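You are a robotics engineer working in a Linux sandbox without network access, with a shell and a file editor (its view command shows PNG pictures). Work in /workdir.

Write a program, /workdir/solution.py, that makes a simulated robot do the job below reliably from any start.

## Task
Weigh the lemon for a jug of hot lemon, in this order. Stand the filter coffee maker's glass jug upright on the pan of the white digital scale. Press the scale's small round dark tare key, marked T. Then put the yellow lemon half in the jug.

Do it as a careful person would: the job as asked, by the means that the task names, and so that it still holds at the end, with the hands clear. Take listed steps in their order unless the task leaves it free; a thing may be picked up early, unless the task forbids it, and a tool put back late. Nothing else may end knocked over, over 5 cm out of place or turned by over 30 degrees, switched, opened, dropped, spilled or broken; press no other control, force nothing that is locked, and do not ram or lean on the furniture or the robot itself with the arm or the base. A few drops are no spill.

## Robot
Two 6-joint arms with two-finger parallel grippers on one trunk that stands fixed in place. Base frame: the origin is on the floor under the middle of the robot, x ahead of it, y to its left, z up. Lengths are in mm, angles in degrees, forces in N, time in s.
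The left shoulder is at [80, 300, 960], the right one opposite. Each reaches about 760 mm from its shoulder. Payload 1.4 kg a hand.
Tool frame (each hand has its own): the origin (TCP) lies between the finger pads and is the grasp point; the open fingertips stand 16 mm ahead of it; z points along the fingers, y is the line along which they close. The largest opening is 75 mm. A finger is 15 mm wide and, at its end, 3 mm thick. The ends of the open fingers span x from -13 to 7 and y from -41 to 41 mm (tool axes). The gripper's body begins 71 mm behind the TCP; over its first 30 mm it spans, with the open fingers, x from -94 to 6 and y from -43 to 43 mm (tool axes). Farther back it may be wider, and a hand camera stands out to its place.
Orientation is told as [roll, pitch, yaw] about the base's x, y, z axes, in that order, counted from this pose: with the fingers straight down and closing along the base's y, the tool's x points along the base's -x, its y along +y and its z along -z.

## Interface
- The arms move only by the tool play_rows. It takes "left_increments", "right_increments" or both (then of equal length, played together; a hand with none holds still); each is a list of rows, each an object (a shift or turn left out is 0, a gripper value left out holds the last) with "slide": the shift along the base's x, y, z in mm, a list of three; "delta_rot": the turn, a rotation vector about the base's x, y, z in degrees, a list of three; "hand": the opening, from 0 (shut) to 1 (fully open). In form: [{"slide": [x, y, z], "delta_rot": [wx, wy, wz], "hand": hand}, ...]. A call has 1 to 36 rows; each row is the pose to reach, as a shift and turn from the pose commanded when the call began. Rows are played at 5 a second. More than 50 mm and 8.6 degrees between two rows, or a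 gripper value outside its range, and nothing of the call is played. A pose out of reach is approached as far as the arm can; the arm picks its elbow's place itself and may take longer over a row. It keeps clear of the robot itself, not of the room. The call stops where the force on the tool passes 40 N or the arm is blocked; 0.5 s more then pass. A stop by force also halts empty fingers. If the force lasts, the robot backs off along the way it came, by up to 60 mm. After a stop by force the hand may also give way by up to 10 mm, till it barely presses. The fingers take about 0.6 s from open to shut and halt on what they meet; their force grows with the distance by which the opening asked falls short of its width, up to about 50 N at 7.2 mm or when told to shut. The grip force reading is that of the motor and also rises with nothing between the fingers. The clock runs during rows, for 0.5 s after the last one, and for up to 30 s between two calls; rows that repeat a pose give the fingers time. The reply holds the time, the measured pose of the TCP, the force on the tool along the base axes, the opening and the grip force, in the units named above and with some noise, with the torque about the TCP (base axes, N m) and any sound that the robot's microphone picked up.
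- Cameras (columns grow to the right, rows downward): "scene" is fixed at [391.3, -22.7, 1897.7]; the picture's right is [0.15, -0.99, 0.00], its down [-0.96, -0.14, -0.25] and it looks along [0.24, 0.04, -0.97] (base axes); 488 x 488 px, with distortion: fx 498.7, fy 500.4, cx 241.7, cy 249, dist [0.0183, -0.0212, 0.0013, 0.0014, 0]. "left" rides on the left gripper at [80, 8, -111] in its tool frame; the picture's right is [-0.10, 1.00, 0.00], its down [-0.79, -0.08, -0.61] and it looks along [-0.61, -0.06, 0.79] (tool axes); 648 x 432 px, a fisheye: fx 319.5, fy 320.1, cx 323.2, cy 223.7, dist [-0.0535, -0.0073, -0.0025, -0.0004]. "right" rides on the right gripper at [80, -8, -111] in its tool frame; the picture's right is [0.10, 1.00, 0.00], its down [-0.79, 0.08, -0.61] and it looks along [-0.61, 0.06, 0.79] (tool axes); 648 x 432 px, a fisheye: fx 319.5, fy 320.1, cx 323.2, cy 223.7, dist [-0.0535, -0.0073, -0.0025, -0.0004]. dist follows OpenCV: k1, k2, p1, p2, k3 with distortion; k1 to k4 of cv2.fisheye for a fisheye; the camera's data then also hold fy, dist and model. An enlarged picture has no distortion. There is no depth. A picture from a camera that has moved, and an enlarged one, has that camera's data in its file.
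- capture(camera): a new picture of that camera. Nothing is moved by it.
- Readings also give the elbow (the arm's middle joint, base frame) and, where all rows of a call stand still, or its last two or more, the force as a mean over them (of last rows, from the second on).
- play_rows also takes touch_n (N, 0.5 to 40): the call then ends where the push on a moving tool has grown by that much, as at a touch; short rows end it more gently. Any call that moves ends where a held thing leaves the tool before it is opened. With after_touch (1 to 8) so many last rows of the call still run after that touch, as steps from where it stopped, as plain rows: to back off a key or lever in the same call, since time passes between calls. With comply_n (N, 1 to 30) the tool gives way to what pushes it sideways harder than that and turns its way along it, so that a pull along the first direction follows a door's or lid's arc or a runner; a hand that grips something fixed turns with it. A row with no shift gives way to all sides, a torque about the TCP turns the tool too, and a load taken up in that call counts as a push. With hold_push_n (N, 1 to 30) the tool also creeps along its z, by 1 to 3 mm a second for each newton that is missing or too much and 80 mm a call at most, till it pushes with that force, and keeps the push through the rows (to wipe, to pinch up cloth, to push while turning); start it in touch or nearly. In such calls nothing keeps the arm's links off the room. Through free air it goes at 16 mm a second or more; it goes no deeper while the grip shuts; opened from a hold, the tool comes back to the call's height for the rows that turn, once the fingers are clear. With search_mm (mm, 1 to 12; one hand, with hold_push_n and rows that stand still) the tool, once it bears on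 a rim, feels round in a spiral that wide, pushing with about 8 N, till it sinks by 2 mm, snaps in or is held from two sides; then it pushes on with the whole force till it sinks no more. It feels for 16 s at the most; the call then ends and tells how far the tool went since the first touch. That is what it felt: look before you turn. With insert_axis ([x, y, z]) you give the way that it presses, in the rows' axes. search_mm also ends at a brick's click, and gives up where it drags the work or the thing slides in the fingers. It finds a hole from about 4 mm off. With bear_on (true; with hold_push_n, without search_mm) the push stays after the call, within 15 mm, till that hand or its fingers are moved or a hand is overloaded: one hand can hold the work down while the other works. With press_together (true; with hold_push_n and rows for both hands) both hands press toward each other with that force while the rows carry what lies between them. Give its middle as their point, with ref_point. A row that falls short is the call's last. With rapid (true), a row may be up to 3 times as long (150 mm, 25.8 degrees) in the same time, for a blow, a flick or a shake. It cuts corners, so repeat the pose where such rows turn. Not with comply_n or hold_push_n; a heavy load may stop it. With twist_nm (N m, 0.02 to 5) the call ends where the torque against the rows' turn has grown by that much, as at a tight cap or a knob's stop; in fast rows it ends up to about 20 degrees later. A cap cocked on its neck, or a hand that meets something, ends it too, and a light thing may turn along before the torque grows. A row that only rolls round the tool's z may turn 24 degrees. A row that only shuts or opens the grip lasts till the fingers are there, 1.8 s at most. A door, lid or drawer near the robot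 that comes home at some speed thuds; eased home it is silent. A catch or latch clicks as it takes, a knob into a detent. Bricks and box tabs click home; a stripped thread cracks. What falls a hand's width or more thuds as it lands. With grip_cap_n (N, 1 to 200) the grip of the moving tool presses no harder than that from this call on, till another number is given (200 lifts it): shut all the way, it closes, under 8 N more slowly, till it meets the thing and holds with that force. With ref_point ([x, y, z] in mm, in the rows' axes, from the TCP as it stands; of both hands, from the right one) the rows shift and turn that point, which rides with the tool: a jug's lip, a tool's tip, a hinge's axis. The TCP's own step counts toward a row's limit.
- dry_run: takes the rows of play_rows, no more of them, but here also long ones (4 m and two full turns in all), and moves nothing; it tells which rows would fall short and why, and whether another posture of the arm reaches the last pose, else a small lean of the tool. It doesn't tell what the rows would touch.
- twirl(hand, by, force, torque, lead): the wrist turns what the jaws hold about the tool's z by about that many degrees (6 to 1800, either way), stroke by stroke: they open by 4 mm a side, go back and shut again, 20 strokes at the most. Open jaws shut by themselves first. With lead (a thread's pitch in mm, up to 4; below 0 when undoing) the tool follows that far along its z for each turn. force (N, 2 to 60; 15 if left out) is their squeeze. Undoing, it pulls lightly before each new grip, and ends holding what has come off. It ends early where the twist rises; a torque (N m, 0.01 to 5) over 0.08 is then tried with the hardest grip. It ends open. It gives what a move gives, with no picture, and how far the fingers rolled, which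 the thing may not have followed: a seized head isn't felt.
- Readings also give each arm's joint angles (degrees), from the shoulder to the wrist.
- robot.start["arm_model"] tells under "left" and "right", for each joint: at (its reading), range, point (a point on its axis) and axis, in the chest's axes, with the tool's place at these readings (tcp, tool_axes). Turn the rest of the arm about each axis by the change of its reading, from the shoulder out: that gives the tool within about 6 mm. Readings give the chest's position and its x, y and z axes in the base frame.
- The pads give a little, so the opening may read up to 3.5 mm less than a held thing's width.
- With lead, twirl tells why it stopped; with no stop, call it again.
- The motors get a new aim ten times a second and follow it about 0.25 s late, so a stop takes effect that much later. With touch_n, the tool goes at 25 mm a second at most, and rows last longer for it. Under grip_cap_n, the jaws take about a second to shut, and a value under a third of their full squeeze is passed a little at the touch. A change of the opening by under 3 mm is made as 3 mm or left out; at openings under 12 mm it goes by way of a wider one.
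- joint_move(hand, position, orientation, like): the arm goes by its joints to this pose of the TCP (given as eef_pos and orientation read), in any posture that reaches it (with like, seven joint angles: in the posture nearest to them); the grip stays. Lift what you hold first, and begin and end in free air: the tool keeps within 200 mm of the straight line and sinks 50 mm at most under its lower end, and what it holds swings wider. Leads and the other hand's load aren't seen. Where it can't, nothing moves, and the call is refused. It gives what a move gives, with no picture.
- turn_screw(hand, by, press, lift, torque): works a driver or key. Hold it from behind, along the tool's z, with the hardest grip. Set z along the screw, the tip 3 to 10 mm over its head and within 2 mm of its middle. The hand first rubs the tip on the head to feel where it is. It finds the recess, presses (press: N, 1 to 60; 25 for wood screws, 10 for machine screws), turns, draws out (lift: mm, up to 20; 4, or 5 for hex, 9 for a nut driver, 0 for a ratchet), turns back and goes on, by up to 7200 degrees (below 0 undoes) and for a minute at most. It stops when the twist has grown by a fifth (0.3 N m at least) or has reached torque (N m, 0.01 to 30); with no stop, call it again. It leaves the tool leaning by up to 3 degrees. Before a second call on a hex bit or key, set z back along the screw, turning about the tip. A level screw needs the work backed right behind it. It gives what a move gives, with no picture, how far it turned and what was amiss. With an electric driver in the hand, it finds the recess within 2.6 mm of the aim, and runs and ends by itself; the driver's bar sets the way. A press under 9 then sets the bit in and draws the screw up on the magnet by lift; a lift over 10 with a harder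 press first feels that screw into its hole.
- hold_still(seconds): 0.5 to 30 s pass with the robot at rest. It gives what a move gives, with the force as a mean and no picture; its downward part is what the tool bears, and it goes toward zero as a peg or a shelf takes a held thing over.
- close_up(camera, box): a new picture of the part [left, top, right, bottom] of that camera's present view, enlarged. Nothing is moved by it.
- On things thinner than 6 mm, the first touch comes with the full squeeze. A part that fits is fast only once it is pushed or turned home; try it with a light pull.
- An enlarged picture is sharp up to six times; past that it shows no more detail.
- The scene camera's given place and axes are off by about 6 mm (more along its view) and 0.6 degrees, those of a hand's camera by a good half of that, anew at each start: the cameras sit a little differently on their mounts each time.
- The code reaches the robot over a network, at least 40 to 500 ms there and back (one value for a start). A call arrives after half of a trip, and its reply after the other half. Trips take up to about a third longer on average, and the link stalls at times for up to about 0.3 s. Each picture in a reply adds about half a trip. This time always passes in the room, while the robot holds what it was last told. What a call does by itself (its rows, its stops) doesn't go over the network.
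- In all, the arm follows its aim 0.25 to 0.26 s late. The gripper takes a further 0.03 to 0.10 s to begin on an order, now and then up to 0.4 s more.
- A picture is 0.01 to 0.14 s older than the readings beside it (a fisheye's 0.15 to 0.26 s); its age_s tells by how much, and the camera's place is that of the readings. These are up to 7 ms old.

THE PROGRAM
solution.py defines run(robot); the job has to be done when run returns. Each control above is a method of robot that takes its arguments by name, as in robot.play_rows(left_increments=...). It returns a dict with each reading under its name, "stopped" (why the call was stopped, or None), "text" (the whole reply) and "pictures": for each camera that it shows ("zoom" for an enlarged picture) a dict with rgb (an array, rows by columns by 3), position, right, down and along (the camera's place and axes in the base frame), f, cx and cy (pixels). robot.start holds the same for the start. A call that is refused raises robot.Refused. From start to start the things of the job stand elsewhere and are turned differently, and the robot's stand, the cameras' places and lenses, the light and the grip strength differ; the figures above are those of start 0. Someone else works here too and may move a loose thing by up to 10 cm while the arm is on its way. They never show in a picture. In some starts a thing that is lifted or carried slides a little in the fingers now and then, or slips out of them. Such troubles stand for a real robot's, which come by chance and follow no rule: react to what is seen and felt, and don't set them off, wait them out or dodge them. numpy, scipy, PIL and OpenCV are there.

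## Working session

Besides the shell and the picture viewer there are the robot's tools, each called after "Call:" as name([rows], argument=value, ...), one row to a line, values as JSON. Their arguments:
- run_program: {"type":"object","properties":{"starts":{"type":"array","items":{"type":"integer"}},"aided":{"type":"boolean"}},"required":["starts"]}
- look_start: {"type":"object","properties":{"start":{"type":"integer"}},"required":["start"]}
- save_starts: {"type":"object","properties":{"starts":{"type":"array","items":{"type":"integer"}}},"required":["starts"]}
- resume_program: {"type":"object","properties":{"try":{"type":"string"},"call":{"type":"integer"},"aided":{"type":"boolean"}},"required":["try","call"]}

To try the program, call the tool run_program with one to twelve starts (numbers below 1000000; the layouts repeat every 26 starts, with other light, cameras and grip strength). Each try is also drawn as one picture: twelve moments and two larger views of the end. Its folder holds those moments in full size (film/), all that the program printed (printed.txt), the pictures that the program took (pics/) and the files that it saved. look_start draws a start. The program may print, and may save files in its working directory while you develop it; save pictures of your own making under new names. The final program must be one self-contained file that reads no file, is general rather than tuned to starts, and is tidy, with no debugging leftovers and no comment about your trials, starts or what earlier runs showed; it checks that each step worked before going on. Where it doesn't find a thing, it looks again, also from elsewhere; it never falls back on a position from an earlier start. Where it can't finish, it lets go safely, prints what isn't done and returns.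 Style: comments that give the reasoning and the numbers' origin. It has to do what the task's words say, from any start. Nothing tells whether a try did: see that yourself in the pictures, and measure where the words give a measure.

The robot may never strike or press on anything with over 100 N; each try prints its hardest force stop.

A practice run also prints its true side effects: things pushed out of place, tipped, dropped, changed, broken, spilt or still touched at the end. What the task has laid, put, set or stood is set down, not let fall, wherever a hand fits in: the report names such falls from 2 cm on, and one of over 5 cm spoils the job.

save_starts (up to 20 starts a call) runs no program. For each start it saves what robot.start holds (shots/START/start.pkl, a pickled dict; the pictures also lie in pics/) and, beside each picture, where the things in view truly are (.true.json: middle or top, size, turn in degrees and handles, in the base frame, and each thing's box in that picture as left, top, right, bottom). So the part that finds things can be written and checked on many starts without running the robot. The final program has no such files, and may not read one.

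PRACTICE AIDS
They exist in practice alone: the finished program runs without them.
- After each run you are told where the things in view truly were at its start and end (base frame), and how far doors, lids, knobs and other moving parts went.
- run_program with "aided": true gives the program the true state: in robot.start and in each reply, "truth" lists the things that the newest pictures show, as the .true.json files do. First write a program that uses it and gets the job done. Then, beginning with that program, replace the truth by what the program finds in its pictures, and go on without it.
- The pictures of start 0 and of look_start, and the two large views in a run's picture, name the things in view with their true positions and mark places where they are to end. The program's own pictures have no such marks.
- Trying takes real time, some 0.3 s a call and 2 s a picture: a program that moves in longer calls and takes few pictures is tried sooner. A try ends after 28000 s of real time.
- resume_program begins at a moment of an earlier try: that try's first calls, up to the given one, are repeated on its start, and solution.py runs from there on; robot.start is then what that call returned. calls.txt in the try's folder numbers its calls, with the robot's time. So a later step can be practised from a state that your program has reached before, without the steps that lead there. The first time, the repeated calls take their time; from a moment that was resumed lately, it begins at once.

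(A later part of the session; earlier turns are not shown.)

```bash
cd /workdir; ls; ls runs | tail -15; ls runs/048_start7810 runs/048_start7810/film; cat runs/048_start7810/printed.txt; wc -l src/*.py solution.py
```

```text
dev
log.txt
pics
runs
shots
solution.py
src
start0
045_start9
046_start9
047_start9
048_start7800
048_start7801
048_start7802
048_start7803
048_start7804
048_start7805
048_start7806
048_start7807
048_start7808
048_start7809
048_start7810
048_start7811
runs/048_start7810:
calls.txt
film
film.png
pics
printed.txt
solution.py

runs/048_start7810/film:
00_0s.png
01_35s.png
02_77s.png
03_105s.png
04_149s.png
05_203s.png
06_246s.png
07_306s.png
08_374s.png
09_424s.png
10_455s.png
11_496s.png
Setback in putting the lemon in the jug: stopped in row 17 (right hand): the held thing left the tool; the commanded pose is now the measured one
Setback in putting the lemon in the jug: the lemon isn't seen where it should be
Setback in putting the lemon in the jug: the lemon isn't seen where it should be
Setback in putting the lemon in the jug: the arm fell short
Setback in letting go: the arm fell short
Setback in letting go: the arm fell short
Setback in letting go: the arm fell short
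Setback in putting the lemon in the jug: the lemon lies out of reach
Setback in putting the lemon in the jug: the lemon isn't seen where it should be
Setback in putting the lemon in the jug: the lemon isn't seen where it should be
Setback in putting the lemon in the jug: the lemon isn't seen where it should be
Setback in putting the lemon in the jug: the lemon isn't seen where it should be
Setback in putting the lemon in the jug: the lemon isn't seen where it should be
Not done: putting the lemon in the jug
   129 src/a_base.py
   181 src/b_things.py
   215 src/c_view.py
   249 src/d_arm.py
   612 src/e_job.py
  1386 solution.py
  2772 total
```

```bash
cd /workdir; cat runs/048_start7810/calls.txt | cut -c1-200; ls runs/048_start7810/pics | head -150
```

```text
1 1.5 s joint_move
2 2.0 s capture
3 3.0 s capture
4 5.1 s joint_move
5 5.6 s capture
6 6.6 s capture
7 7.4 s capture
8 12.7 s play_rows
9 13.3 s capture
10 21.5 s play_rows
11 22.0 s capture
12 25.9 s play_rows
13 26.4 s capture
14 29.6 s play_rows
15 30.1 s capture
16 33.1 s play_rows
17 35.1 s play_rows
18 37.1 s play_rows
19 43.6 s play_rows
20 44.2 s capture
21 48.3 s play_rows
22 48.8 s capture
23 51.9 s play_rows
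24 52.4 s capture
25 56.6 s play_rows
26 57.1 s capture
27 61.0 s play_rows
28 61.5 s capture
29 64.7 s play_rows
30 65.2 s capture
31 69.4 s play_rows
32 69.9 s capture
33 73.0 s play_rows
34 74.7 s play_rows
35 76.6 s play_rows
36 78.2 s play_rows
37 79.8 s play_rows
38 81.4 s play_rows
39 83.2 s play_rows
40 84.4 s play_rows
41 86.4 s play_rows
42 89.2 s play_rows
43 91.9 s play_rows
44 92.3 s capture
45 96.0 s play_rows
46 100.1 s play_rows
47 101.3 s joint_move
48 101.8 s capture
49 102.8 s capture
50 103.9 s close_up
51 104.6 s capture
52 109.4 s capture
53 114.1 s play_rows
54 114.6 s capture
55 119.3 s play_rows
56 119.8 s capture
57 122.5 s play_rows
58 123.0 s capture
59 125.5 s play_rows
60 128.1 s play_rows
61 128.7 s capture
62 132.9 s close_up
63 135.8 s play_rows
64 139.3 s play_rows
65 140.6 s joint_move
66 141.1 s capture
67 142.0 s capture
68 147.9 s capture
69 149.3 s capture
70 150.4 s close_up
71 152.1 s play_rows
72 152.6 s capture
73 158.3 s play_rows
74 158.8 s capture
75 163.6 s play_rows
76 164.2 s capture
77 167.1 s play_rows
78 167.6 s capture
79 169.7 s play_rows
80 171.1 s play_rows
81 172.3 s play_rows
82 175.6 s play_rows
83 177.8 s play_rows
84 183.2 s play_rows
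85 184.4 s play_rows
86 186.5 s play_rows
87 189.0 s play_rows
88 193.1 s play_rows
89 194.4 s joint_move
90 194.9 s capture
91 195.8 s capture
92 201.4 s capture
93 203.0 s capture
94 204.0 s close_up
95 205.7 s play_rows
96 206.2 s capture
97 213.3 s play_rows
98 213.8 s capture
99 217.1 s play_rows
100 222.1 s play_rows
101 223.4 s joint_move
102 223.8 s capture
103 224.8 s capture
104 230.1 s capture
105 231.9 s capture
106 233.0 s close_up
107 234.6 s play_rows
108 235.0 s capture
109 242.4 s play_rows
110 242.9 s capture
111 246.4 s play_rows
112 251.6 s play_rows
113 252.9 s joint_move
114 253.4 s capture
115 254.3 s capture
116 260.0 s capture
117 261.6 s capture
118 262.7 s close_up
119 264.4 s play_rows
120 264.9 s capture
121 271.8 s play_rows
122 272.2 s capture
123 281.9 s play_rows
124 282.4 s capture
125 285.9 s play_rows
126 286.4 s capture
127 289.0 s play_rows
128 291.1 s play_rows
129 292.4 s play_rows
130 293.6 s play_rows
131 294.8 s play_rows
132 295.2 s capture
133 300.8 s capture
134 305.3 s capture
135 306.3 s capture
136 307.4 s close_up
137 314.1 s play_rows
138 314.5 s capture
139 322.4 s play_rows
140 322.9 s capture
141 331.2 s play_rows
142 336.5 s play_rows
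143 337.7 s joint_move
144 338.2 s capture
145 339.2 s capture
146 344.6 s capture
147 346.0 s capture
148 347.1 s close_up
149 348.8 s play_rows
150 349.2 s capture
151 355.8 s play_rows
152 356.3 s capture
153 360.0 s play_rows
154 364.7 s play_rows
155 365.9 s joint_move
156 366.4 s capture
157 367.4 s capture
158 373.0 s capture
159 374.5 s capture
160 375.6 s close_up
161 377.3 s play_rows
162 377.8 s capture
163 384.2 s play_rows
164 384.7 s capture
165 388.6 s play_rows
166 393.3 s play_rows
167 394.5 s joint_move
168 395.0 s capture
169 395.8 s capture
170 401.1 s capture
171 402.6 s capture
172 403.7 s close_up
173 405.6 s play_rows
174 406.1 s capture
175 412.9 s play_rows
176 413.4 s capture
177 417.2 s play_rows
178 422.1 s play_rows
179 423.4 s joint_move
180 424.1 s capture
181 425.0 s capture
182 431.3 s capture
183 433.0 s capture
184 434.2 s close_up
185 436.0 s play_rows
186 436.5 s capture
187 443.6 s play_rows
188 444.2 s capture
189 447.7 s play_rows
190 452.8 s play_rows
191 454.0 s joint_move
192 454.5 s capture
193 455.4 s capture
194 460.9 s capture
195 462.5 s capture
196 463.5 s close_up
197 465.1 s play_rows
198 465.6 s capture
199 472.5 s play_rows
200 473.0 s capture
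201 483.3 s play_rows
202 483.8 s capture
203 487.1 s play_rows
204 493.8 s play_rows
205 495.0 s joint_move
206 495.5 s capture
000_left.json
000_left.png
000_right.json
000_right.png
000_scene.json
000_scene.png
002_left.json
002_left.png
003_left.json
003_left.png
006_right.json
006_right.png
007_right.json
007_right.png
008_scene.json
008_scene.png
011_left.json
011_left.png
014_left.json
014_left.png
016_left.json
016_left.png
019_left.json
019_left.png
026_left.json
026_left.png
028_left.json
028_left.png
031_left.json
031_left.png
034_left.json
034_left.png
036_left.json
036_left.png
039_left.json
039_left.png
041_left.json
041_left.png
057_left.json
057_left.png
063_left.json
063_left.png
064_scene.json
064_scene.png
065_zoom.json
065_zoom.png
066_scene.json
066_scene.png
067_right.json
067_right.png
070_right.json
070_right.png
072_right.json
072_right.png
075_right.json
075_right.png
078_right.json
078_right.png
079_zoom.json
079_zoom.png
085_right.json
085_right.png
086_scene.json
086_scene.png
087_right.json
087_right.png
088_scene.json
088_scene.png
089_zoom.json
089_zoom.png
091_right.json
091_right.png
094_right.json
094_right.png
096_right.json
096_right.png
099_right.json
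099_right.png
113_right.json
113_right.png
114_scene.json
114_scene.png
115_right.json
115_right.png
116_scene.json
116_scene.png
117_zoom.json
117_zoom.png
119_right.json
119_right.png
121_right.json
121_right.png
126_right.json
126_right.png
127_scene.json
127_scene.png
128_right.json
128_right.png
129_scene.json
129_scene.png
130_zoom.json
130_zoom.png
132_right.json
132_right.png
134_right.json
134_right.png
139_right.json
139_right.png
140_scene.json
140_scene.png
141_right.json
141_right.png
142_scene.json
142_scene.png
143_zoom.json
143_zoom.png
145_right.json
145_right.png
147_right.json
147_right.png
150_right.json
150_right.png
152_right.json
152_right.png
158_scene.json
158_scene.png
159_right.json
159_right.png
160_scene.json
160_scene.png
161_scene.json
161_scene.png
162_zoom.json
162_zoom.png
164_right.json
164_right.png
166_right.json
166_right.png
171_right.json
171_right.png
172_scene.json
172_scene.png
173_right.json
173_right.png
174_scene.json
174_scene.png
175_zoom.json
175_zoom.png
177_right.json
177_right.png
```

View /workdir/runs/048_start7810/film.png

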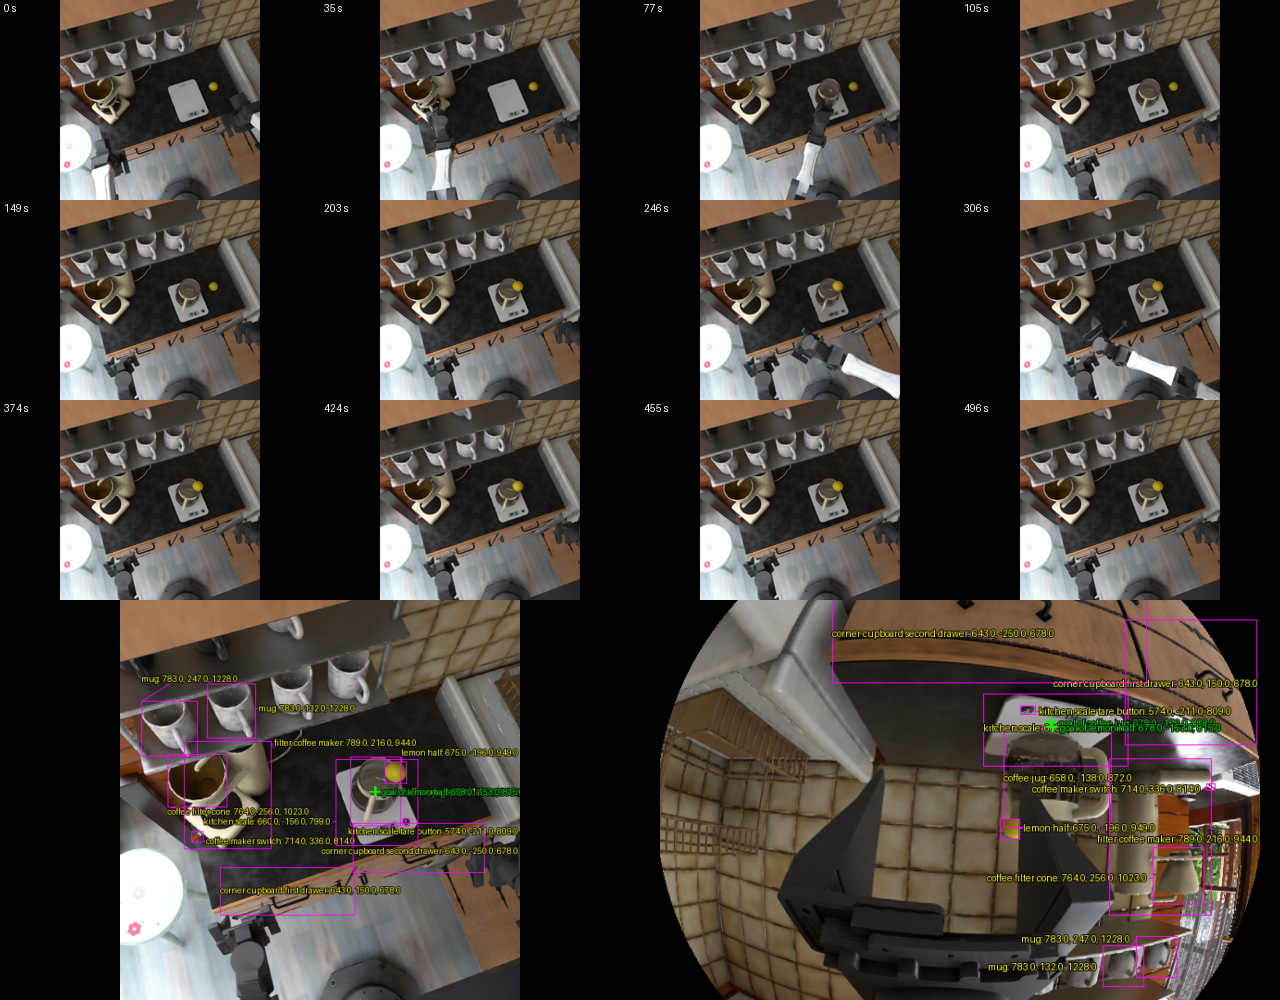

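```bash
cd /workdir; cat src/a_base.py src/b_things.py src/c_view.py
```

```text
"""Weigh a lemon: stand the glass jug on the scale, press the tare key, put the lemon half in.

Seeing. The scale, the jug and the lemon are each described by the outline that they show from
a given eye. That outline is searched for among a picture's edges and then fitted to them, which
gives the thing's place and attitude from one picture.

Moving. The joints are soft and their readings are some degrees off. So commands allow for
friction and load, the hand's true tilt is taken from the room's lines, and every fine move goes
by a fresh picture from the hand that makes it. Around the lemon, the hand takes only ways on
which it keeps clear of the jug.

Checking. The display tells whether each step has worked: three digits with the jug on the pan
("300 g"), one after the tare key ("0 g") and two with the lemon in the jug ("40 g"). Pictures
tell whether the jug is still on the pan and the lemon inside it. After a setback the hands put
down what they hold, go to rest, and the step begins again with a new look.

Lengths are in mm, angles in degrees and forces in N; places are in the base frame unless said.
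"""

from collections import namedtuple
from itertools import product

import cv2
import numpy as np
from scipy.optimize import lsq_linear
from scipy.spatial.distance import cdist
from scipy.spatial.transform import Rotation

UP = np.array([0.0, 0.0, 1.0])
FINGERS_DOWN = np.diag([-1.0, 1.0, -1.0])  # tool axes at orientation [0, 0, 0]


class Setback(Exception):
    """An attempt went wrong; the message says how."""


def require(condition, complaint):
    if not condition:
        raise Setback(complaint)


def best_of(options):
    """From pairs of a merit and a choice, the choice with the highest merit; None of none."""
    return max(options, key=lambda option: option[0], default=(0, None))[1]


# ---------------------------------------------------------------- geometry

def turn(vector):
    """Rotation matrix of a rotation vector in degrees."""
    return cv2.Rodrigues(np.radians(np.asarray(vector, float)))[0]


def turn_vector(matrix):
    return Rotation.from_matrix(matrix).as_rotvec(degrees=True)


def unit(v):
    return v / (np.linalg.norm(v, axis=-1, keepdims=True) + 1e-12)


def level(heading):
    """Horizontal unit vector(s) of a heading in degrees."""
    a = np.radians(heading)
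    return np.stack([np.cos(a), np.sin(a), 0 * a], -1)


def heading_of(v):
    return float(np.degrees(np.arctan2(v[1], v[0])))


def wrap(angle):
    return (angle + 180) % 360 - 180


def apart(a, b):
    """Horizontal distance of two points."""
    return float(np.hypot(a[0] - b[0], a[1] - b[1]))


def tool_axes(heading, lean):
    """Fingers leaning from straight down toward a heading, jaws level."""
    return turn(heading * UP) @ turn([0, -lean, 0]) @ FINGERS_DOWN


class Pose:
    """Place and axes (columns) of a thing or a tool in the base frame."""

    def __init__(self, place, axes):
        self.place, self.axes = np.array(place, float), np.array(axes, float)

    @classmethod
    def upright(cls, place, heading):
        return cls(place, turn(heading * UP))

    def to_base(self, points):
        return self.place + np.asarray(points, float) @ self.axes.T

    def to_own(self, points):
        return (np.asarray(points, float) - self.place) @ self.axes

    def shifted(self, shift):
        return Pose(self.place + shift, self.axes)

    def turned(self, vector, about=None):
        about = self.place if about is None else about
        return Pose(about + turn(vector) @ (self.place - about), turn(vector) @ self.axes)

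    def way_to(self, goal, stride, angle):
        """Poses on the straight way to the goal, at most so many mm and degrees apart."""
        shift, swing = goal.place - self.place, turn_vector(goal.axes @ self.axes.T)
        count = int(max(np.linalg.norm(shift) / stride, np.linalg.norm(swing) / angle)) + 1
        return [self.shifted(part * shift).turned(part * swing)
                for part in np.arange(1, count + 1) / count]

    def carrying(self, inner):
        """Base pose of something whose pose is given in this frame."""
        return Pose(self.to_base(inner.place), self.axes @ inner.axes)

    def inverse(self):
        return Pose(-self.place @ self.axes, self.axes.T)

    @property
    def heading(self):
        return heading_of(self.axes[:, 0])

    @property
    def tilt(self):
        return float(np.degrees(np.arccos(np.clip(self.axes[2, 2], -1, 1))))


# ---------------------------------------------------------------- the things
# Sizes are in mm, measured on pictures of the things. An outline function
# gives, for an eye in the thing's own frame, the edges seen from there.

COUNTER = 790.0  # height of the worktop; only where searches are centred

# Scale: origin in the middle of its top, x from the display toward the back.
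SCALE_HALF = np.array([110.0, 85.0])
SCALE_HEIGHT = 18.0
PAN = np.array([18.0, 0.0, 0.0])  # middle of the 140 x 146 weighing area
KEY = np.array([-86.0, -55.0, 3.0])  # middle of the tare key's top
KEY_RADIUS = 9.2
DISPLAY = np.array([-85.4, 0.0, 0.0])
DISPLAY_HALF = np.array([12.0, 30.0])

# Jug: origin in the middle of its foot, x from the handle toward the spout.
JUG_HEIGHT = 129.0
JUG_RADIUS = 61.0
COLLAR_RADIUS, COLLAR_FOOT = 52.2, 102.0
MOUTH_RADIUS = 47.0
GLASS = np.array([[57.7, 8], [61, 57], [50.5, 99]])  # radius, height
HANDLE = np.array([[55, 118], [87, 115.5], [99, 109], [102.6, 96], [100.4, 60],
                   [97.5, 41], [89.6, 35], [72, 32]])  # its middle line, likewise
HANDLE_RADIUS = 8.0

# Lemon half: origin in the middle of its cut face, z through the dome.
LEMON_RADIUS = 25.9
LEMON_WEIGHT = 0.39  # N; the scale shows 40 g

# Hand, in the tool frame.
FULL_OPENING = 75.0
TIP = np.array([5.5, 0.0, 15.0])  # the fingertips' corner that is lowest when they lean
# An open finger as its camera sees it: up the inner edge, over the tip, down the outer.
FINGER = np.array([[-41.4, 37.5, -35], [-7.8, 37.5, 15], [5.4, 37.5, 15.8], [6, 39.8, 15.8],
                   [8, 44, -15], [9, 51.4, -35], [10, 56.5, -50]])


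def along(corners, spacing):
    """Evenly spaced points on a polyline."""
    corners = np.asarray(corners, float)
    run = np.r_[0, np.cumsum(np.linalg.norm(np.diff(corners, axis=0), axis=1))]
    at = np.linspace(0, run[-1], int(run[-1] / spacing) + 2)
    return np.stack([np.interp(at, run, column) for column in corners.T], -1)


def ring(count):
    return level(np.arange(count) * 360 / count)


# Corners of what a thing hides.
JUG_HULL = np.r_[JUG_RADIUS * ring(10), JUG_RADIUS * ring(10) + JUG_HEIGHT * UP]
LEMON_HULL = LEMON_RADIUS * np.r_[1.1 * ring(8), 0.7 * ring(8) + UP]
HANDLE_BALLS = np.insert(along(HANDLE * [-1, 1], 5), 1, 0, axis=1)
# Points all over the open hand: along its two sides, and midway between them.
HAND_SIDE = along([*FINGER, [14, 66, -64], [-94, 43, -71], [-94, 43, -101],  # the body
                   [-85, 35, -190], [0, 35, -190], [6, 43, -101],  # the wrist
                   [105, 20, -105], [105, 20, -135]], 8)  # the camera on its stalk
HAND_HULL = np.vstack([HAND_SIDE * [1, side, 1] for side in (-1, 0, 1)])


def edge(points, eye, bright=None):
    """Rows of point, tangent and whether the brighter side is known.

    `bright` points to that side; the tangent is turned so that it tells it.
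    """
    tangent = unit(np.gradient(points, axis=0))
    if bright is not None:
        tangent *= np.sign(np.sum(np.cross(tangent, points - eye) * bright, -1))[:, None]
    return np.c_[points, tangent, np.full(len(points), bright is not None)]


def scale_outline(eye):
    corner = 25.0  # radius of the plate's corners; the plate is 5 thick
    arcs = level(np.add.outer(np.arange(4) * 90, np.linspace(0, 90, 6)))
    middles = np.sign(arcs[:, 2]) * np.r_[SCALE_HALF - corner, 0]
    rim = (middles[:, None] + corner * arcs).reshape(-1, 3)
    rim = along(np.r_[rim, rim[:1]], 8)[:-1]
    outward = np.cross(np.gradient(rim, axis=0), UP)
    rim[:, 2] = np.where(np.sum((eye - rim) * outward, 1) > 0, -5, -0.5)
    spokes = ring(16)
    key = KEY + KEY_RADIUS * spokes
    key[np.sum((eye - key) * spokes, 1) > 0, 2] = 0
    box = np.array([[1, 1, 0], [-1, 1, 0], [-1, -1, 0], [1, -1, 0]]) * np.r_[DISPLAY_HALF, 0]
    sides = [edge(DISPLAY + along([a, b], 8)[1:-1], eye, a + b)
             for a, b in zip(box, np.roll(box, 1, 0))]
    return np.vstack([edge(rim, eye, -outward), edge(key, eye, spokes), *sides])


def body_outline(eye):
    """The jug without its handle: the cream collar, and the dark glass below it."""
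    spokes = ring(48)
    facing = spokes @ eye > COLLAR_RADIUS
    top = edge(COLLAR_RADIUS * spokes + JUG_HEIGHT * UP, eye)
    parts = [edge(COLLAR_RADIUS * spokes + COLLAR_FOOT * UP, eye, UP)[facing],
             top if eye[2] > JUG_HEIGHT + 15 else top[facing],
             edge(52 * spokes + 2 * UP, eye, -UP)[facing][::2]]
    collar = along([[COLLAR_RADIUS, COLLAR_FOOT + 3], [COLLAR_RADIUS, JUG_HEIGHT - 3]], 6)
    for profile in collar, along(GLASS, 7):
        radius, height = profile.T
        flare = np.gradient(radius, height)
        # Where the line of sight grazes a turned surface.
        cosine = (radius + flare * (eye[2] - height)) / np.hypot(*eye[:2])
        for side in -1, 1:
            out = level(heading_of(eye) + side * np.degrees(np.arccos(cosine.clip(-1, 1))))
            parts.append(edge(radius[:, None] * out + height[:, None] * UP, eye))
    return np.vstack(parts)


def jug_outline(eye):
    # The handle is a chain of balls; its outline is what no other ball covers.
    balls = HANDLE_BALLS
    sight = unit(balls - eye)
    course = unit(np.cross(sight, np.cross(np.gradient(balls, axis=0), sight)))
    out = ring(12) @ np.stack([course, np.cross(course, sight), sight], 1)
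    border = balls[:, None] + HANDLE_RADIUS * out
    bare = np.linalg.norm(np.cross(unit(border - eye)[:, :, None], balls - eye), axis=3).min(2)
    bare = bare > HANDLE_RADIUS - 0.3
    handle = np.c_[border[bare], np.cross(out, sight[:, None])[bare], np.ones(bare.sum())]
    body = body_outline(eye)
    beside = np.linalg.norm(np.cross(unit(body[:, None, :3] - eye), balls - eye), axis=2).min(1)
    return np.vstack([body[beside > HANDLE_RADIUS + 1], handle])


def lemon_outline(eye):
    spokes, distance = ring(48), np.linalg.norm(eye)
    sight = eye / distance
    first = unit(np.cross(sight, [0.01, 0, 1]))
    spread = spokes @ np.array([first, np.cross(sight, first), sight])
    sine = LEMON_RADIUS / distance
    dome = LEMON_RADIUS * (np.sqrt(1 - sine ** 2) * spread + sine * sight)
    # The cut's rim is part of the outline where just one face next to it is seen.
    shows = (spokes @ eye > LEMON_RADIUS) == (eye[2] > 0)
    return np.vstack([edge(dome, eye, -spread)[dome[:, 2] > 0],
                      edge(LEMON_RADIUS * spokes, eye, -spokes)[shows]])


def fingers_outline(eye):
    return np.vstack([edge(along(FINGER * flip, 3), eye) for flip in ([1, 1, 1], [1, -1, 1])])


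def brightness(rgb):
    """Mostly blue, which parts cream and white from wood, tiles and tinted glass.

    It is logarithmic, so that an edge counts the same in light and in shade.
    """
    return np.log(rgb @ np.float32([0.1, 0.2, 0.7]) + 15)


def yellowness(rgb):
    """1 to 3 on the lemon, and next to nothing on what is grey, cream or orange."""
    red, green, blue = np.moveaxis(rgb, 2, 0)
    return (green - blue - 0.5 * np.abs(red - green)) / 40


def about_up(angles):
    return np.outer(angles, UP)


# channel: in which its edges are sought. size: radius of its outline.
# enough: share of the outline that has to lie on edges. It is lowest for the jug, whose tinted
#     glass hardly shows against a dark worktop; clutter alone gives 0.2 to 0.3.
# tilt: degrees by which it may be off level. doubts: turns tried around a guess.
# For a search of the whole worktop: the height of its origin there, a rough outline that is
#     tried in each attitude, and the turns from those.
Thing = namedtuple("Thing", "name outline channel size enough tilt doubts "
                            "height rough attitudes turns", defaults=[None] * 4)
SCALE = Thing("scale", scale_outline, brightness, size=140, enough=0.45, tilt=1,
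              doubts=about_up([-3, 0, 3]), height=SCALE_HEIGHT, rough=scale_outline,
              attitudes=about_up(range(0, 180, 10)), turns=about_up([-4, 0, 4, 176, 180, 184]))
JUG = Thing("jug", jug_outline, brightness, size=70, enough=0.35, tilt=1,
            doubts=about_up([-6, 0, 6]), height=25, rough=body_outline,
            attitudes=about_up([0]), turns=about_up(range(-120, 120, 4)))
FLAT_OR_DOME = [0 * UP, [180, 0, 0]]
LEMON = Thing("lemon", lemon_outline, yellowness, size=LEMON_RADIUS, enough=0.4, tilt=30,
              doubts=[*FLAT_OR_DOME, *90 * ring(4)], height=10, rough=lemon_outline,
              attitudes=FLAT_OR_DOME, turns=about_up([0]))
SAME_LEMON = LEMON._replace(doubts=about_up([0]))  # once it is known which way up it lies
FINGERS = Thing("fingers", fingers_outline, brightness, size=60, enough=0.35, tilt=0.01,
                doubts=about_up([0]))


# ---------------------------------------------------------------- pictures

class View:
    """A picture, and the camera that maps the base frame onto it."""

    def __init__(self, picture):
        self.rgb = np.asarray(picture["rgb"], np.float32)
        axes = np.transpose([picture["right"], picture["down"], picture["along"]])
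        self.camera = Pose(picture["position"], Rotation.from_matrix(axes).as_matrix())
        self.focal = np.array([picture["f"], picture.get("fy", picture["f"])], float)
        self.centre = np.array([picture["cx"], picture["cy"]], float)
        self.fisheye = picture.get("model") == "fisheye"
        self.lens = np.array(picture.get("dist", np.zeros(5)), float)
        self.size = np.array(self.rgb.shape[1::-1])
        self.maps = {}
        self.free = np.ones(self.rgb.shape[:2], np.uint8)  # 0 where the own hand is
        self.free[[0, -1]] = self.free[:, [0, -1]] = 0
        if self.fisheye:  # black outside the lens's circle
            rows, columns = np.indices(self.free.shape)
            self.free[np.hypot(columns - self.centre[0], rows - self.centre[1]) > 312] = 0

    def project(self, points):
        x, y, z = np.moveaxis(self.camera.to_own(points), -1, 0)
        if self.fisheye:
            radius = np.hypot(x, y) + 1e-9
            angle = np.minimum(np.arctan2(radius, z), 1.5)
            gain = angle * np.polyval(np.r_[self.lens[3::-1], 1], angle ** 2) / radius
        else:  # the tangential terms come to under half a pixel
            z = np.maximum(z, 1)
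            square = np.minimum((x * x + y * y) / z ** 2, 1)
            gain = np.polyval(np.r_[self.lens[1::-1], 1], square) / z
        return np.stack([x * gain, y * gain], -1) * self.focal + self.centre

    def ray(self, pixels):
        """Directions of pixels in the base frame; the lens's formula is undone by iteration."""
        flat = (np.asarray(pixels, float) - self.centre) / self.focal
        seen = np.linalg.norm(flat, axis=-1, keepdims=True) + 1e-9
        terms, true = np.r_[self.lens[3::-1] if self.fisheye else self.lens[1::-1], 1], seen
        for _ in range(8):
            true = seen / np.polyval(terms, true ** 2)
        angle = true if self.fisheye else np.arctan(true)
        own = np.concatenate([flat / seen * np.sin(angle), np.cos(angle)], -1)
        return own @ self.camera.axes.T

    def sample(self, image, pixels):
        pixels = np.asarray(pixels, np.float32)
        return cv2.remap(image, pixels[..., 0], pixels[..., 1], cv2.INTER_LINEAR)

    def indices(self, pixels):
        """Rows and columns; what lies outside falls on the border, which isn't free."""
        columns, rows = np.moveaxis(np.rint(pixels).astype(int).clip(0, self.size - 1), -1, 0)
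        return rows, columns

    def cover(self, points):
        """Mark the part of the picture as hidden that a convex body takes up."""
        rim = np.vstack([along([a, b], 10) for a in points for b in points])
        hull = cv2.convexHull(self.project(rim).astype(np.int32))
        cv2.fillConvexPoly(self.free, hull, 0)
        cv2.polylines(self.free, [hull], True, 0, 7)

    def slopes(self, channel, blur=0.8):
        smooth = cv2.GaussianBlur(channel(self.rgb), (0, 0), blur)
        return np.dstack(np.gradient(smooth)[::-1])

    def edges(self, outline, pose):
        """An outline's points, their pixels, the normals there and which have a bright side."""
        rows = outline(pose.to_own(self.camera.place))
        points = pose.to_base(rows[:, :3])
        pixels = self.project(points)
        tangent = unit(self.project(points + rows[:, 3:6] @ pose.axes.T) - pixels)
        return points, pixels, tangent[:, ::-1] * [1, -1], rows[:, 6] > 0

    def room_axes(self):
        """The room's three directions as this view has them, by tiles, frames and worktop.

        A straight edge spans a plane with the eye, and that plane holds the edge's direction.
        """
        slopes = self.slopes(brightness, 1.0)
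        products = cv2.GaussianBlur(slopes[..., [0, 0, 1]] * slopes[..., [0, 1, 1]], (0, 0), 3)
        xx, xy, yy = np.moveaxis(products, 2, 0)
        straight = np.hypot(xx - yy, 2 * xy)
        free = cv2.erode(self.free, np.ones((9, 9))) > 0
        rows, columns = np.nonzero(free & (straight > 0.9 * (xx + yy)) & (straight > 0.02 ** 2))
        normal = np.arctan2(2 * xy, xx - yy)[rows, columns] / 2
        pixels, tangent = np.c_[columns, rows], np.c_[-np.sin(normal), np.cos(normal)]
        planes = unit(np.cross(self.ray(pixels), self.ray(pixels + tangent)))
        axes = np.eye(3)
        for width in np.radians([6, 6, 4, 4, 3, 3, 2, 2, 2, 2, 2, 2]):
            miss = (planes @ axes).ravel()
            jacobian = np.cross(axes.T, planes[:, None]).reshape(-1, 3)
            weighted = jacobian.T / (1 + (miss / width) ** 2) ** 2
            step = np.linalg.solve(weighted @ jacobian + 5 * np.eye(3), -weighted @ miss)
            axes = turn(np.degrees(step)) @ axes
        return axes

    def edge_maps(self, channel):
        """For 16 directions, without and with a bright side: has a pixel such an edge near it?

        Clutter has edges everywhere, so only what exceeds the mean around it counts.
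        """
        if channel not in self.maps:
            slopes = self.slopes(channel, 1.5)
            steep = np.linalg.norm(slopes, axis=2)
            cosines = np.tensordot(np.float32(ring(16)[:, :2]), slopes, (1, 2)) / (steep + 1e-6)
            maps = cosines.clip(0) ** 6 * (steep / 0.1).clip(0, 1)
            maps = np.concatenate([np.maximum(maps, np.roll(maps, 8, 0)), maps])
            maps = [cv2.dilate(each, np.ones((5, 5))) for each in maps]
            maps = [each - cv2.blur(each, (41, 41)) for each in maps]
            self.maps[channel] = np.array(maps) * self.free
        return self.maps[channel]

    def search(self, thing, guesses, spread, step=3):
        """The guessed poses, each shifted by up to `spread` mm onto edges; the best first.

        The shifts move or scale the outline by `step` pixels at a time.
        """
        found = []
        for guess in guesses:
            distance = np.linalg.norm(guess.place - self.camera.place)
            sight = unit(guess.place - self.camera.place)
            side = unit(np.cross(sight, self.camera.axes[:, 1]))
            ways = np.array([side, np.cross(sight, side), sight])
            strides = step * distance / self.focal[0] * np.array([1, 1, distance / thing.size])
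            counts = np.abs(ways).sum(1) * spread // strides
            lattice = np.stack(np.meshgrid(*(np.arange(-n, n + 1) for n in counts)), -1)
            shifts = lattice.reshape(-1, 3) * strides @ ways
            shifts = shifts[np.abs(shifts).max(1) <= spread]
            points, _, normals, sided = self.edges(thing.outline, guess)
            layers = np.rint(np.arctan2(*normals.T[::-1]) * 8 / np.pi).astype(int) % 16 + 16 * sided
            rows, columns = self.indices(self.project(points + shifts[:, None]))
            scores = self.edge_maps(thing.channel)[layers, rows, columns].mean(1)
            found.append((scores.max(), guess.shifted(shifts[scores.argmax()])))
        return [pose for _, pose in sorted(found, key=lambda each: -each[0])]

    def fit(self, thing, guess, tilt=None, swivel=30.0):
        """Draw an outline onto the edges near it. Gives the share that agrees, and the pose.

        `tilt` and `swivel` are the degrees by which the guess may be off level and heading.
        """
        slopes, pose, tilt = self.slopes(thing.channel), guess, tilt or thing.tilt
        stiffness = np.array([0.01, 0.01, 0.01, 1 / tilt, 1 / tilt, 1 / swivel])
        for reach in 7, 7, 5, 5, 3, 3, 2, 2:  # pixels
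            # Across the outline at each of its points: the nearest clear edge.
            points, pixels, normals, sided = self.edges(thing.outline, pose)
            steps = np.arange(-reach, reach + 0.1, 0.25)
            crossing = self.sample(slopes, pixels[:, None] + steps[:, None] * normals[:, None])
            rise = np.sum(crossing * normals[:, None], 2)
            rise *= (rise ** 2 / (np.sum(crossing ** 2, 2) + 1e-9)) ** 2  # not edges at an angle
            rise = np.where(sided[:, None], rise, np.abs(rise))
            peaks = (rise >= np.roll(rise, 1, 1)) & (rise >= np.roll(rise, -1, 1))
            peaks[:, [0, -1]] = False
            rise = (rise * peaks / 0.08).clip(0, 1)  # 8 % a pixel is well over the grain
            best = np.argmax(rise * np.exp(-(steps / reach) ** 2), 1)
            seen = self.free[self.indices(pixels)]
            offset, trust = steps[best], rise[np.arange(len(best)), best] * seen
            # Least squares for a shift and a turn, in which points count less the more they miss.
            turns = [np.radians(np.cross(axis, points - pose.place)) for axis in np.eye(3)]
            jacobian = np.transpose([np.sum((self.project(points + move) - pixels) * normals, 1)
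                                     for move in [*np.eye(3), *turns]])
            so_far = np.r_[pose.place - guess.place, turn_vector(pose.axes @ guess.axes.T)]
            change = np.zeros(6)
            for _ in range(6):
                weight = trust / (1 + ((offset - jacobian @ change) / (reach / 3)) ** 2)
                change = np.linalg.solve((jacobian.T * weight) @ jacobian + np.diag(stiffness ** 2),
                                         jacobian.T @ (weight * offset) - stiffness ** 2 * so_far)
            pose = Pose(pose.place + change[:3], turn(change[3:]) @ pose.axes)
        return np.sum(weight) / max(np.sum(seen), 0.5 * len(seen)), pose

    def best(self, thing, poses, **freedom):
        """The best fit from these poses, or None if too little of the outline agrees.

        A half ball shows the same outline in two attitudes; the steep one is the less likely.
        """
        fits = [self.fit(thing, pose, **freedom) for pose in poses]
        return best_of((share - 0.1 * np.sin(np.radians(pose.tilt)) ** 4, pose)
                       for share, pose in fits if share >= thing.enough)

    def locate(self, thing, guess, spread, **freedom):
        """The pose of a thing that is within `spread` mm of the guess, or None."""
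        poses = self.search(thing, map(guess.turned, thing.doubts), spread)
        pose = self.best(thing, poses, **freedom)
        # Along the line of sight the search is coarse; a fit that strays farther is on clutter.
        return pose if pose and np.abs(pose.place - guess.place).max() < spread + 40 else None

    def scan(self, thing, last_seen=None):
        """The pose of a thing anywhere on the worktop within the arms' reach, or None.

        If it was last seen leaning, it is looked for in that attitude, too.
        """
        cells = np.array([[x, y, COUNTER + thing.height]
                          for x in range(450, 951, 100) for y in range(-550, 451, 100)])
        shown = self.free[self.indices(self.project(cells + 30 * UP))] > 0
        cells = cells[shown & (np.linalg.norm(cells - self.camera.place, axis=1) > 150)]
        guesses = [Pose(cell, turn(attitude)) for cell in cells for attitude in thing.attitudes]
        poses = self.search(thing, map(last_seen.turned, thing.doubts), 50) if last_seen else []
        for rough in self.search(thing._replace(outline=thing.rough), guesses, 55, step=4)[:8]:
            poses += self.search(thing, map(rough.turned, thing.turns), 15)[:2]
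        # Among so many places, chance agrees with more of an outline than it does in one.
        stricter = thing._replace(enough=thing.enough + 0.06)
        return self.best(stricter, poses, tilt=3.0 if last_seen else None)

    def digits(self, scale):
        """How many digits the display shows, or None if it can't be read.

        A digit takes 11 mm of the line, and the " g" after them 19 mm.
        """
        across, up = np.meshgrid(np.arange(-28, 28, 0.25), np.arange(-9, 9, 0.25))
        pixels = self.project(scale.to_base(DISPLAY + np.dstack([up, across, 0 * up])))
        patch = self.sample(self.rgb.mean(2), pixels)
        ground = cv2.morphologyEx(patch, cv2.MORPH_CLOSE, np.ones((17, 17)))
        inked = across[0, np.mean(patch < 0.7 * ground, 0) > 0.1]
        count = (np.ptp(inked) - 19) / 11 if inked.size else 0
        return round(count) if count > 0.5 and abs(count - round(count)) < 0.35 else None
```

```bash
cd /workdir; cat src/d_arm.py
```

```text
# ---------------------------------------------------------------- the arms

class Arm:
    """One arm, driven so that it comes to rest where it is asked to.

    The joints are springs with dry friction, so each one trails its command by
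    a fixed angle and gives under a load. Both are added to the command.
    """

    JOINTS = [0, 1, 3, 4, 5, 6]  # the third of the seven readings is a dummy
    # Measured as command minus reading after free moves, shoulder to wrist.
    TRAIL = np.array([0.2, 0.6, 0.45, 0.43, 0.28, 0.25])  # degrees, at a reach of 470 mm
    TRAIL_GROWTH = np.array([0, 1.8, 1.8, 0, 0, 0]) / 1000  # per mm of reach beyond that
    STIFFNESS = np.array([80.0, 80.0, 80.0, 10.0, 10.0, 10.0])  # N m / rad
    STANDSTILL = 0.08  # degrees; a joint that moves less keeps its trail
    ELBOW_STRAIGHT = 18.0  # the arm is stretched at 14; nearer, it loses a direction

    def __init__(self, robot, side):
        self.robot, self.side, self.reading = robot, side, robot.start
        model = robot.start["arm_model"][side]
        chest = Pose(robot.start["chest position"], np.transpose(robot.start["chest axes"]))
        pick = lambda key: np.array(model[key], float)[self.JOINTS]
        self.zero, self.limits = pick("at"), pick("range")
        self.limits[2, 0] = self.ELBOW_STRAIGHT - 3
        self.pivots, self.spindles = chest.to_base(pick("point")), unit(pick("axis") @ chest.axes.T)
        tool = Rotation.from_matrix(np.transpose(model["tool_axes"])).as_matrix()
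        self.zero_pose = chest.carrying(Pose(model["tcp"], tool))
        self.command = self.read_pose  # the pose last commanded, from which rows count
        self.trail = np.zeros(6)  # friction share of that command
        self.skew = np.eye(3)  # true tool axes in the read ones, from pictures
        self.mount = np.zeros(3)  # true less given camera place, in the tool frame
        self.load = None  # (force on the tool, where it acts in the tool frame)

    # -- kinematics

    def forward(self, joints):
        """Tool pose, and its Jacobian in mm and degrees per degree."""
        axes, shift, pivots, spindles = np.eye(3), np.zeros(3), [], []
        for pivot, spindle, angle in zip(self.pivots, self.spindles, joints - self.zero):
            pivots.append(axes @ pivot + shift)
            spindles.append(axes @ spindle)
            axes = axes @ turn(spindle * angle)
            shift = pivots[-1] - axes @ pivot
        pose = Pose(shift, axes).carrying(self.zero_pose)
        sweep = np.radians(np.cross(spindles, pose.place - pivots))
        return pose, np.hstack([sweep, spindles]).T

    def solve(self, pose, joints):
        """Joint angles nearest to a read-frame pose, and by how many mm they miss it."""
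        weight = np.array([1, 1, 1, 3, 3, 3.0])  # a degree counts as 3 mm
        for _ in range(40):
            now, jacobian = self.forward(joints)
            miss = weight * np.r_[pose.place - now.place, turn_vector(pose.axes @ now.axes.T)]
            if np.linalg.norm(miss) < 0.02:
                break
            step = lsq_linear(weight[:, None] * jacobian, miss, self.limits.T - joints, "bvls").x
            joints = joints + step / max(1, np.abs(step).max() / 15)
        return joints, np.linalg.norm(miss)

    def as_read(self, pose):
        return Pose(pose.place, pose.axes @ self.skew.T)

    def reaches(self, pose, spare=0.0):
        """Whether the pose can be taken, and also one that lies `spare` mm farther out."""
        outward = spare * level(self.bearing(pose.place))
        joints, miss = self.solve(self.as_read(pose.shifted(outward)), self.zero)
        room = np.minimum(joints - self.limits[:, 0], self.limits[:, 1] - joints)
        return miss < 0.5 and room.min() > 3

    def elbow_at(self, pose):
        """The elbow's bend in that pose. The straighter the arm, the less steadily it moves."""
        return self.solve(self.as_read(pose), self.zero)[0][2]

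    def bearing(self, place):
        """Heading from the shoulder to a place: the one that reaches farthest."""
        return heading_of(place - self.pivots[0])

    # -- readings

    def read(self, name):
        return np.array(self.reading[f"{self.side}_{name}"], float)

    @property
    def read_pose(self):
        axes = Rotation.from_euler("xyz", self.read("orientation"), degrees=True).as_matrix()
        return Pose(self.read("eef_pos"), axes @ FINGERS_DOWN)

    @property
    def pose(self):
        read = self.read_pose
        return Pose(read.place, read.axes @ self.skew)

    @property
    def joints(self):
        return self.solve(self.read_pose, self.read("joint angles")[self.JOINTS])[0]

    @property
    def opening(self):
        return float(self.read("grip_width"))

    @property
    def holds(self):
        """Whether the fingers press on something; the thinnest, the jug's handle, reads 12."""
        return self.opening > 8 and self.read("grip_force") > 4

    # -- the hand's camera

    def view(self, picture):
        """A picture of this hand's camera, with the errors known so far taken out."""
        view, pose = View(picture), self.pose
        on_hand = self.read_pose.inverse().carrying(view.camera).shifted(self.mount)
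        view.camera = pose.carrying(on_hand)
        return view

    def capture(self):
        return self.view(self.robot.capture(camera=self.side)["pictures"][self.side])

    def look(self):
        """A new view, in which the hand's own fingers and body are masked."""
        view = self.capture()
        finger = np.r_[FINGER, [[14, 66, -64], [-50, 37.5, -75]]]
        finger[:, 1] -= (FULL_OPENING - self.opening) / 2
        body = np.array([[x, y, z] for x, z in ((12, -66), (-20, -110)) for y in (-55, 55)])
        for part in finger, finger * [1, -1, 1], body:
            view.cover(self.pose.to_base(part))
        return view

    def level_look(self, heading_too=False):
        """A new view, whose room lines also tell how the hand truly hangs.

        The readings miss that by up to 8 degrees, differently in each posture. The heading is
        only taken from afar: the coffee maker stands askew, and its lines would spoil it.
        """
        view = self.look()
        error = turn_vector(view.room_axes()) * [1, 1, heading_too]
        self.skew = self.read_pose.axes.T @ turn(-error) @ self.pose.axes
        view.camera = view.camera.turned(-error, about=self.pose.place)
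        return view

    def close_up(self, box):
        return self.view(self.robot.close_up(camera=self.side, box=box)["pictures"]["zoom"])

    def calibrate(self):
        """Learn from the open fingers how the camera sits on the hand."""
        fingers = self.capture().locate(FINGERS, self.pose, 10, swivel=0.01)
        if fingers is not None:
            self.mount = self.mount - self.pose.to_own(fingers.place)

    # -- motion

    def go_by_joints(self, pose):
        """The one call with an absolute aim, so the command is known exactly afterwards."""
        pose = self.as_read(pose)
        angles = Rotation.from_matrix(pose.axes @ FINGERS_DOWN).as_euler("xyz", degrees=True)
        self.reading = self.robot.joint_move(
            hand=self.side, position=pose.place.tolist(), orientation=angles.tolist(),
            like=self.read("joint angles").tolist())
        self.command, self.trail = pose, np.zeros(6)

    def play(self, commands, opening=None, **options):
        """Command these read-frame poses, a row or more each. Tells whether all were played."""
        commands = [pose for start, goal in zip([self.command] + commands, commands)
                    for pose in start.way_to(goal, 45, 8)]
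        for first in range(0, len(commands), 36):
            rows = []
            for pose in commands[first:first + 36]:
                rows.append({"slide": (pose.place - self.command.place).tolist(),
                             "delta_rot": turn_vector(pose.axes @ self.command.axes.T).tolist()})
                if opening is not None:
                    rows[-1]["hand"] = opening / FULL_OPENING
            self.reading = self.robot.play_rows(**{f"{self.side}_increments": rows}, **options)
            self.command = pose
            if self.reading["stopped"] or "out of reach" in self.reading["text"]:
                self.command, self.trail = self.read_pose, np.zeros(6)  # as the robot then has it
                return False
        return True

    def friction(self, joints):
        reach = apart(self.forward(joints)[0].place, self.pivots[0])
        return self.TRAIL + self.TRAIL_GROWTH * max(reach - 470, 0)

    def commanded(self, joints, push=None):
        """The command under which the arm rests at these joint angles."""
        pose, jacobian = self.forward(joints)
        wrench = np.zeros(6)
        for force, where in filter(None, [self.load, push]):
            wrench += np.r_[force, np.cross(pose.axes @ where, force) / 1000]
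        torque = np.degrees(jacobian[:3]).T @ wrench[:3] / 1000 + jacobian[3:].T @ wrench[3:]
        give = np.degrees(torque / self.STIFFNESS)
        return self.forward(np.clip(joints + self.trail - give, *self.limits.T))[0]

    def move(self, *poses, speed=120.0, opening=None):
        """Go through the poses on straight lines, at so many mm a second (five rows)."""
        corners, path = [self.read_pose, *map(self.as_read, poses)], [self.joints]
        for start, goal in zip(corners, corners[1:]):
            for pose in start.way_to(goal, speed / 5, 5):
                joints, miss = self.solve(pose, path[-1])
                path.append(joints)
        require(miss < 10, "a pose is out of reach")
        # Ease to the end: a joint that arrives fast runs on, and friction then holds it there.
        while np.abs(path[-1] - path[-2]).max() > 0.6:
            path.insert(-1, (path[-1] + path[-2]) / 2)
        anchor, commands = path[0].copy(), []  # anchor: where each joint last moved
        for joints in path[1:]:
            moved = np.abs(joints - anchor) > self.STANDSTILL
            self.trail[moved] = (np.sign(joints - anchor) * self.friction(joints))[moved]
            anchor[moved] = joints[moved]
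            commands.append(self.commanded(joints))
        arrived = self.play(commands + commands[-1:], opening)
        require(arrived, self.reading["stopped"] or "the arm fell short")

    def push_down(self, force, where):
        """Bear straight down with a point of the tool, rising by 2 N a row."""
        joints = self.joints
        sinking = -self.forward(joints)[1][2]  # mm for each degree of a joint
        moving = np.abs(sinking) > 1
        self.trail[moving] = (np.sign(sinking) * self.friction(joints))[moving]
        steps = np.arange(2.0, force + 1.9, 2.0).clip(max=force)
        commands = [self.commanded(joints, (f * UP, where)) for f in steps]
        self.play(commands + commands[-1:])

    def grip(self, opening, force=None):
        options = {} if force is None else {"grip_cap_n": force}
        self.play([self.command] * 3, opening, **options)

    def lower(self):
        """Go down till what is held bears, which shows in the hand staying over its aim."""
        aim = self.pose
        while self.pose.place[2] - aim.place[2] < 7:  # about 1 N
            aim = aim.shifted(-7 * UP)
            self.move(aim, speed=25)

    def set_down(self):
        """Lower what is held till it touches; a light grip then lets it swing onto its foot."""
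        self.lower()
        self.grip(0, force=8)
        self.load = None
        self.lower()

    def relax(self):
        """Take the spring out of the arm: it stays where it is, and stops pressing."""
        self.load, self.trail = None, np.zeros(6)
        self.play([self.read_pose])

    def release(self):
        self.relax()  # or the arm would jump as the fingers open
        self.grip(FULL_OPENING)
```

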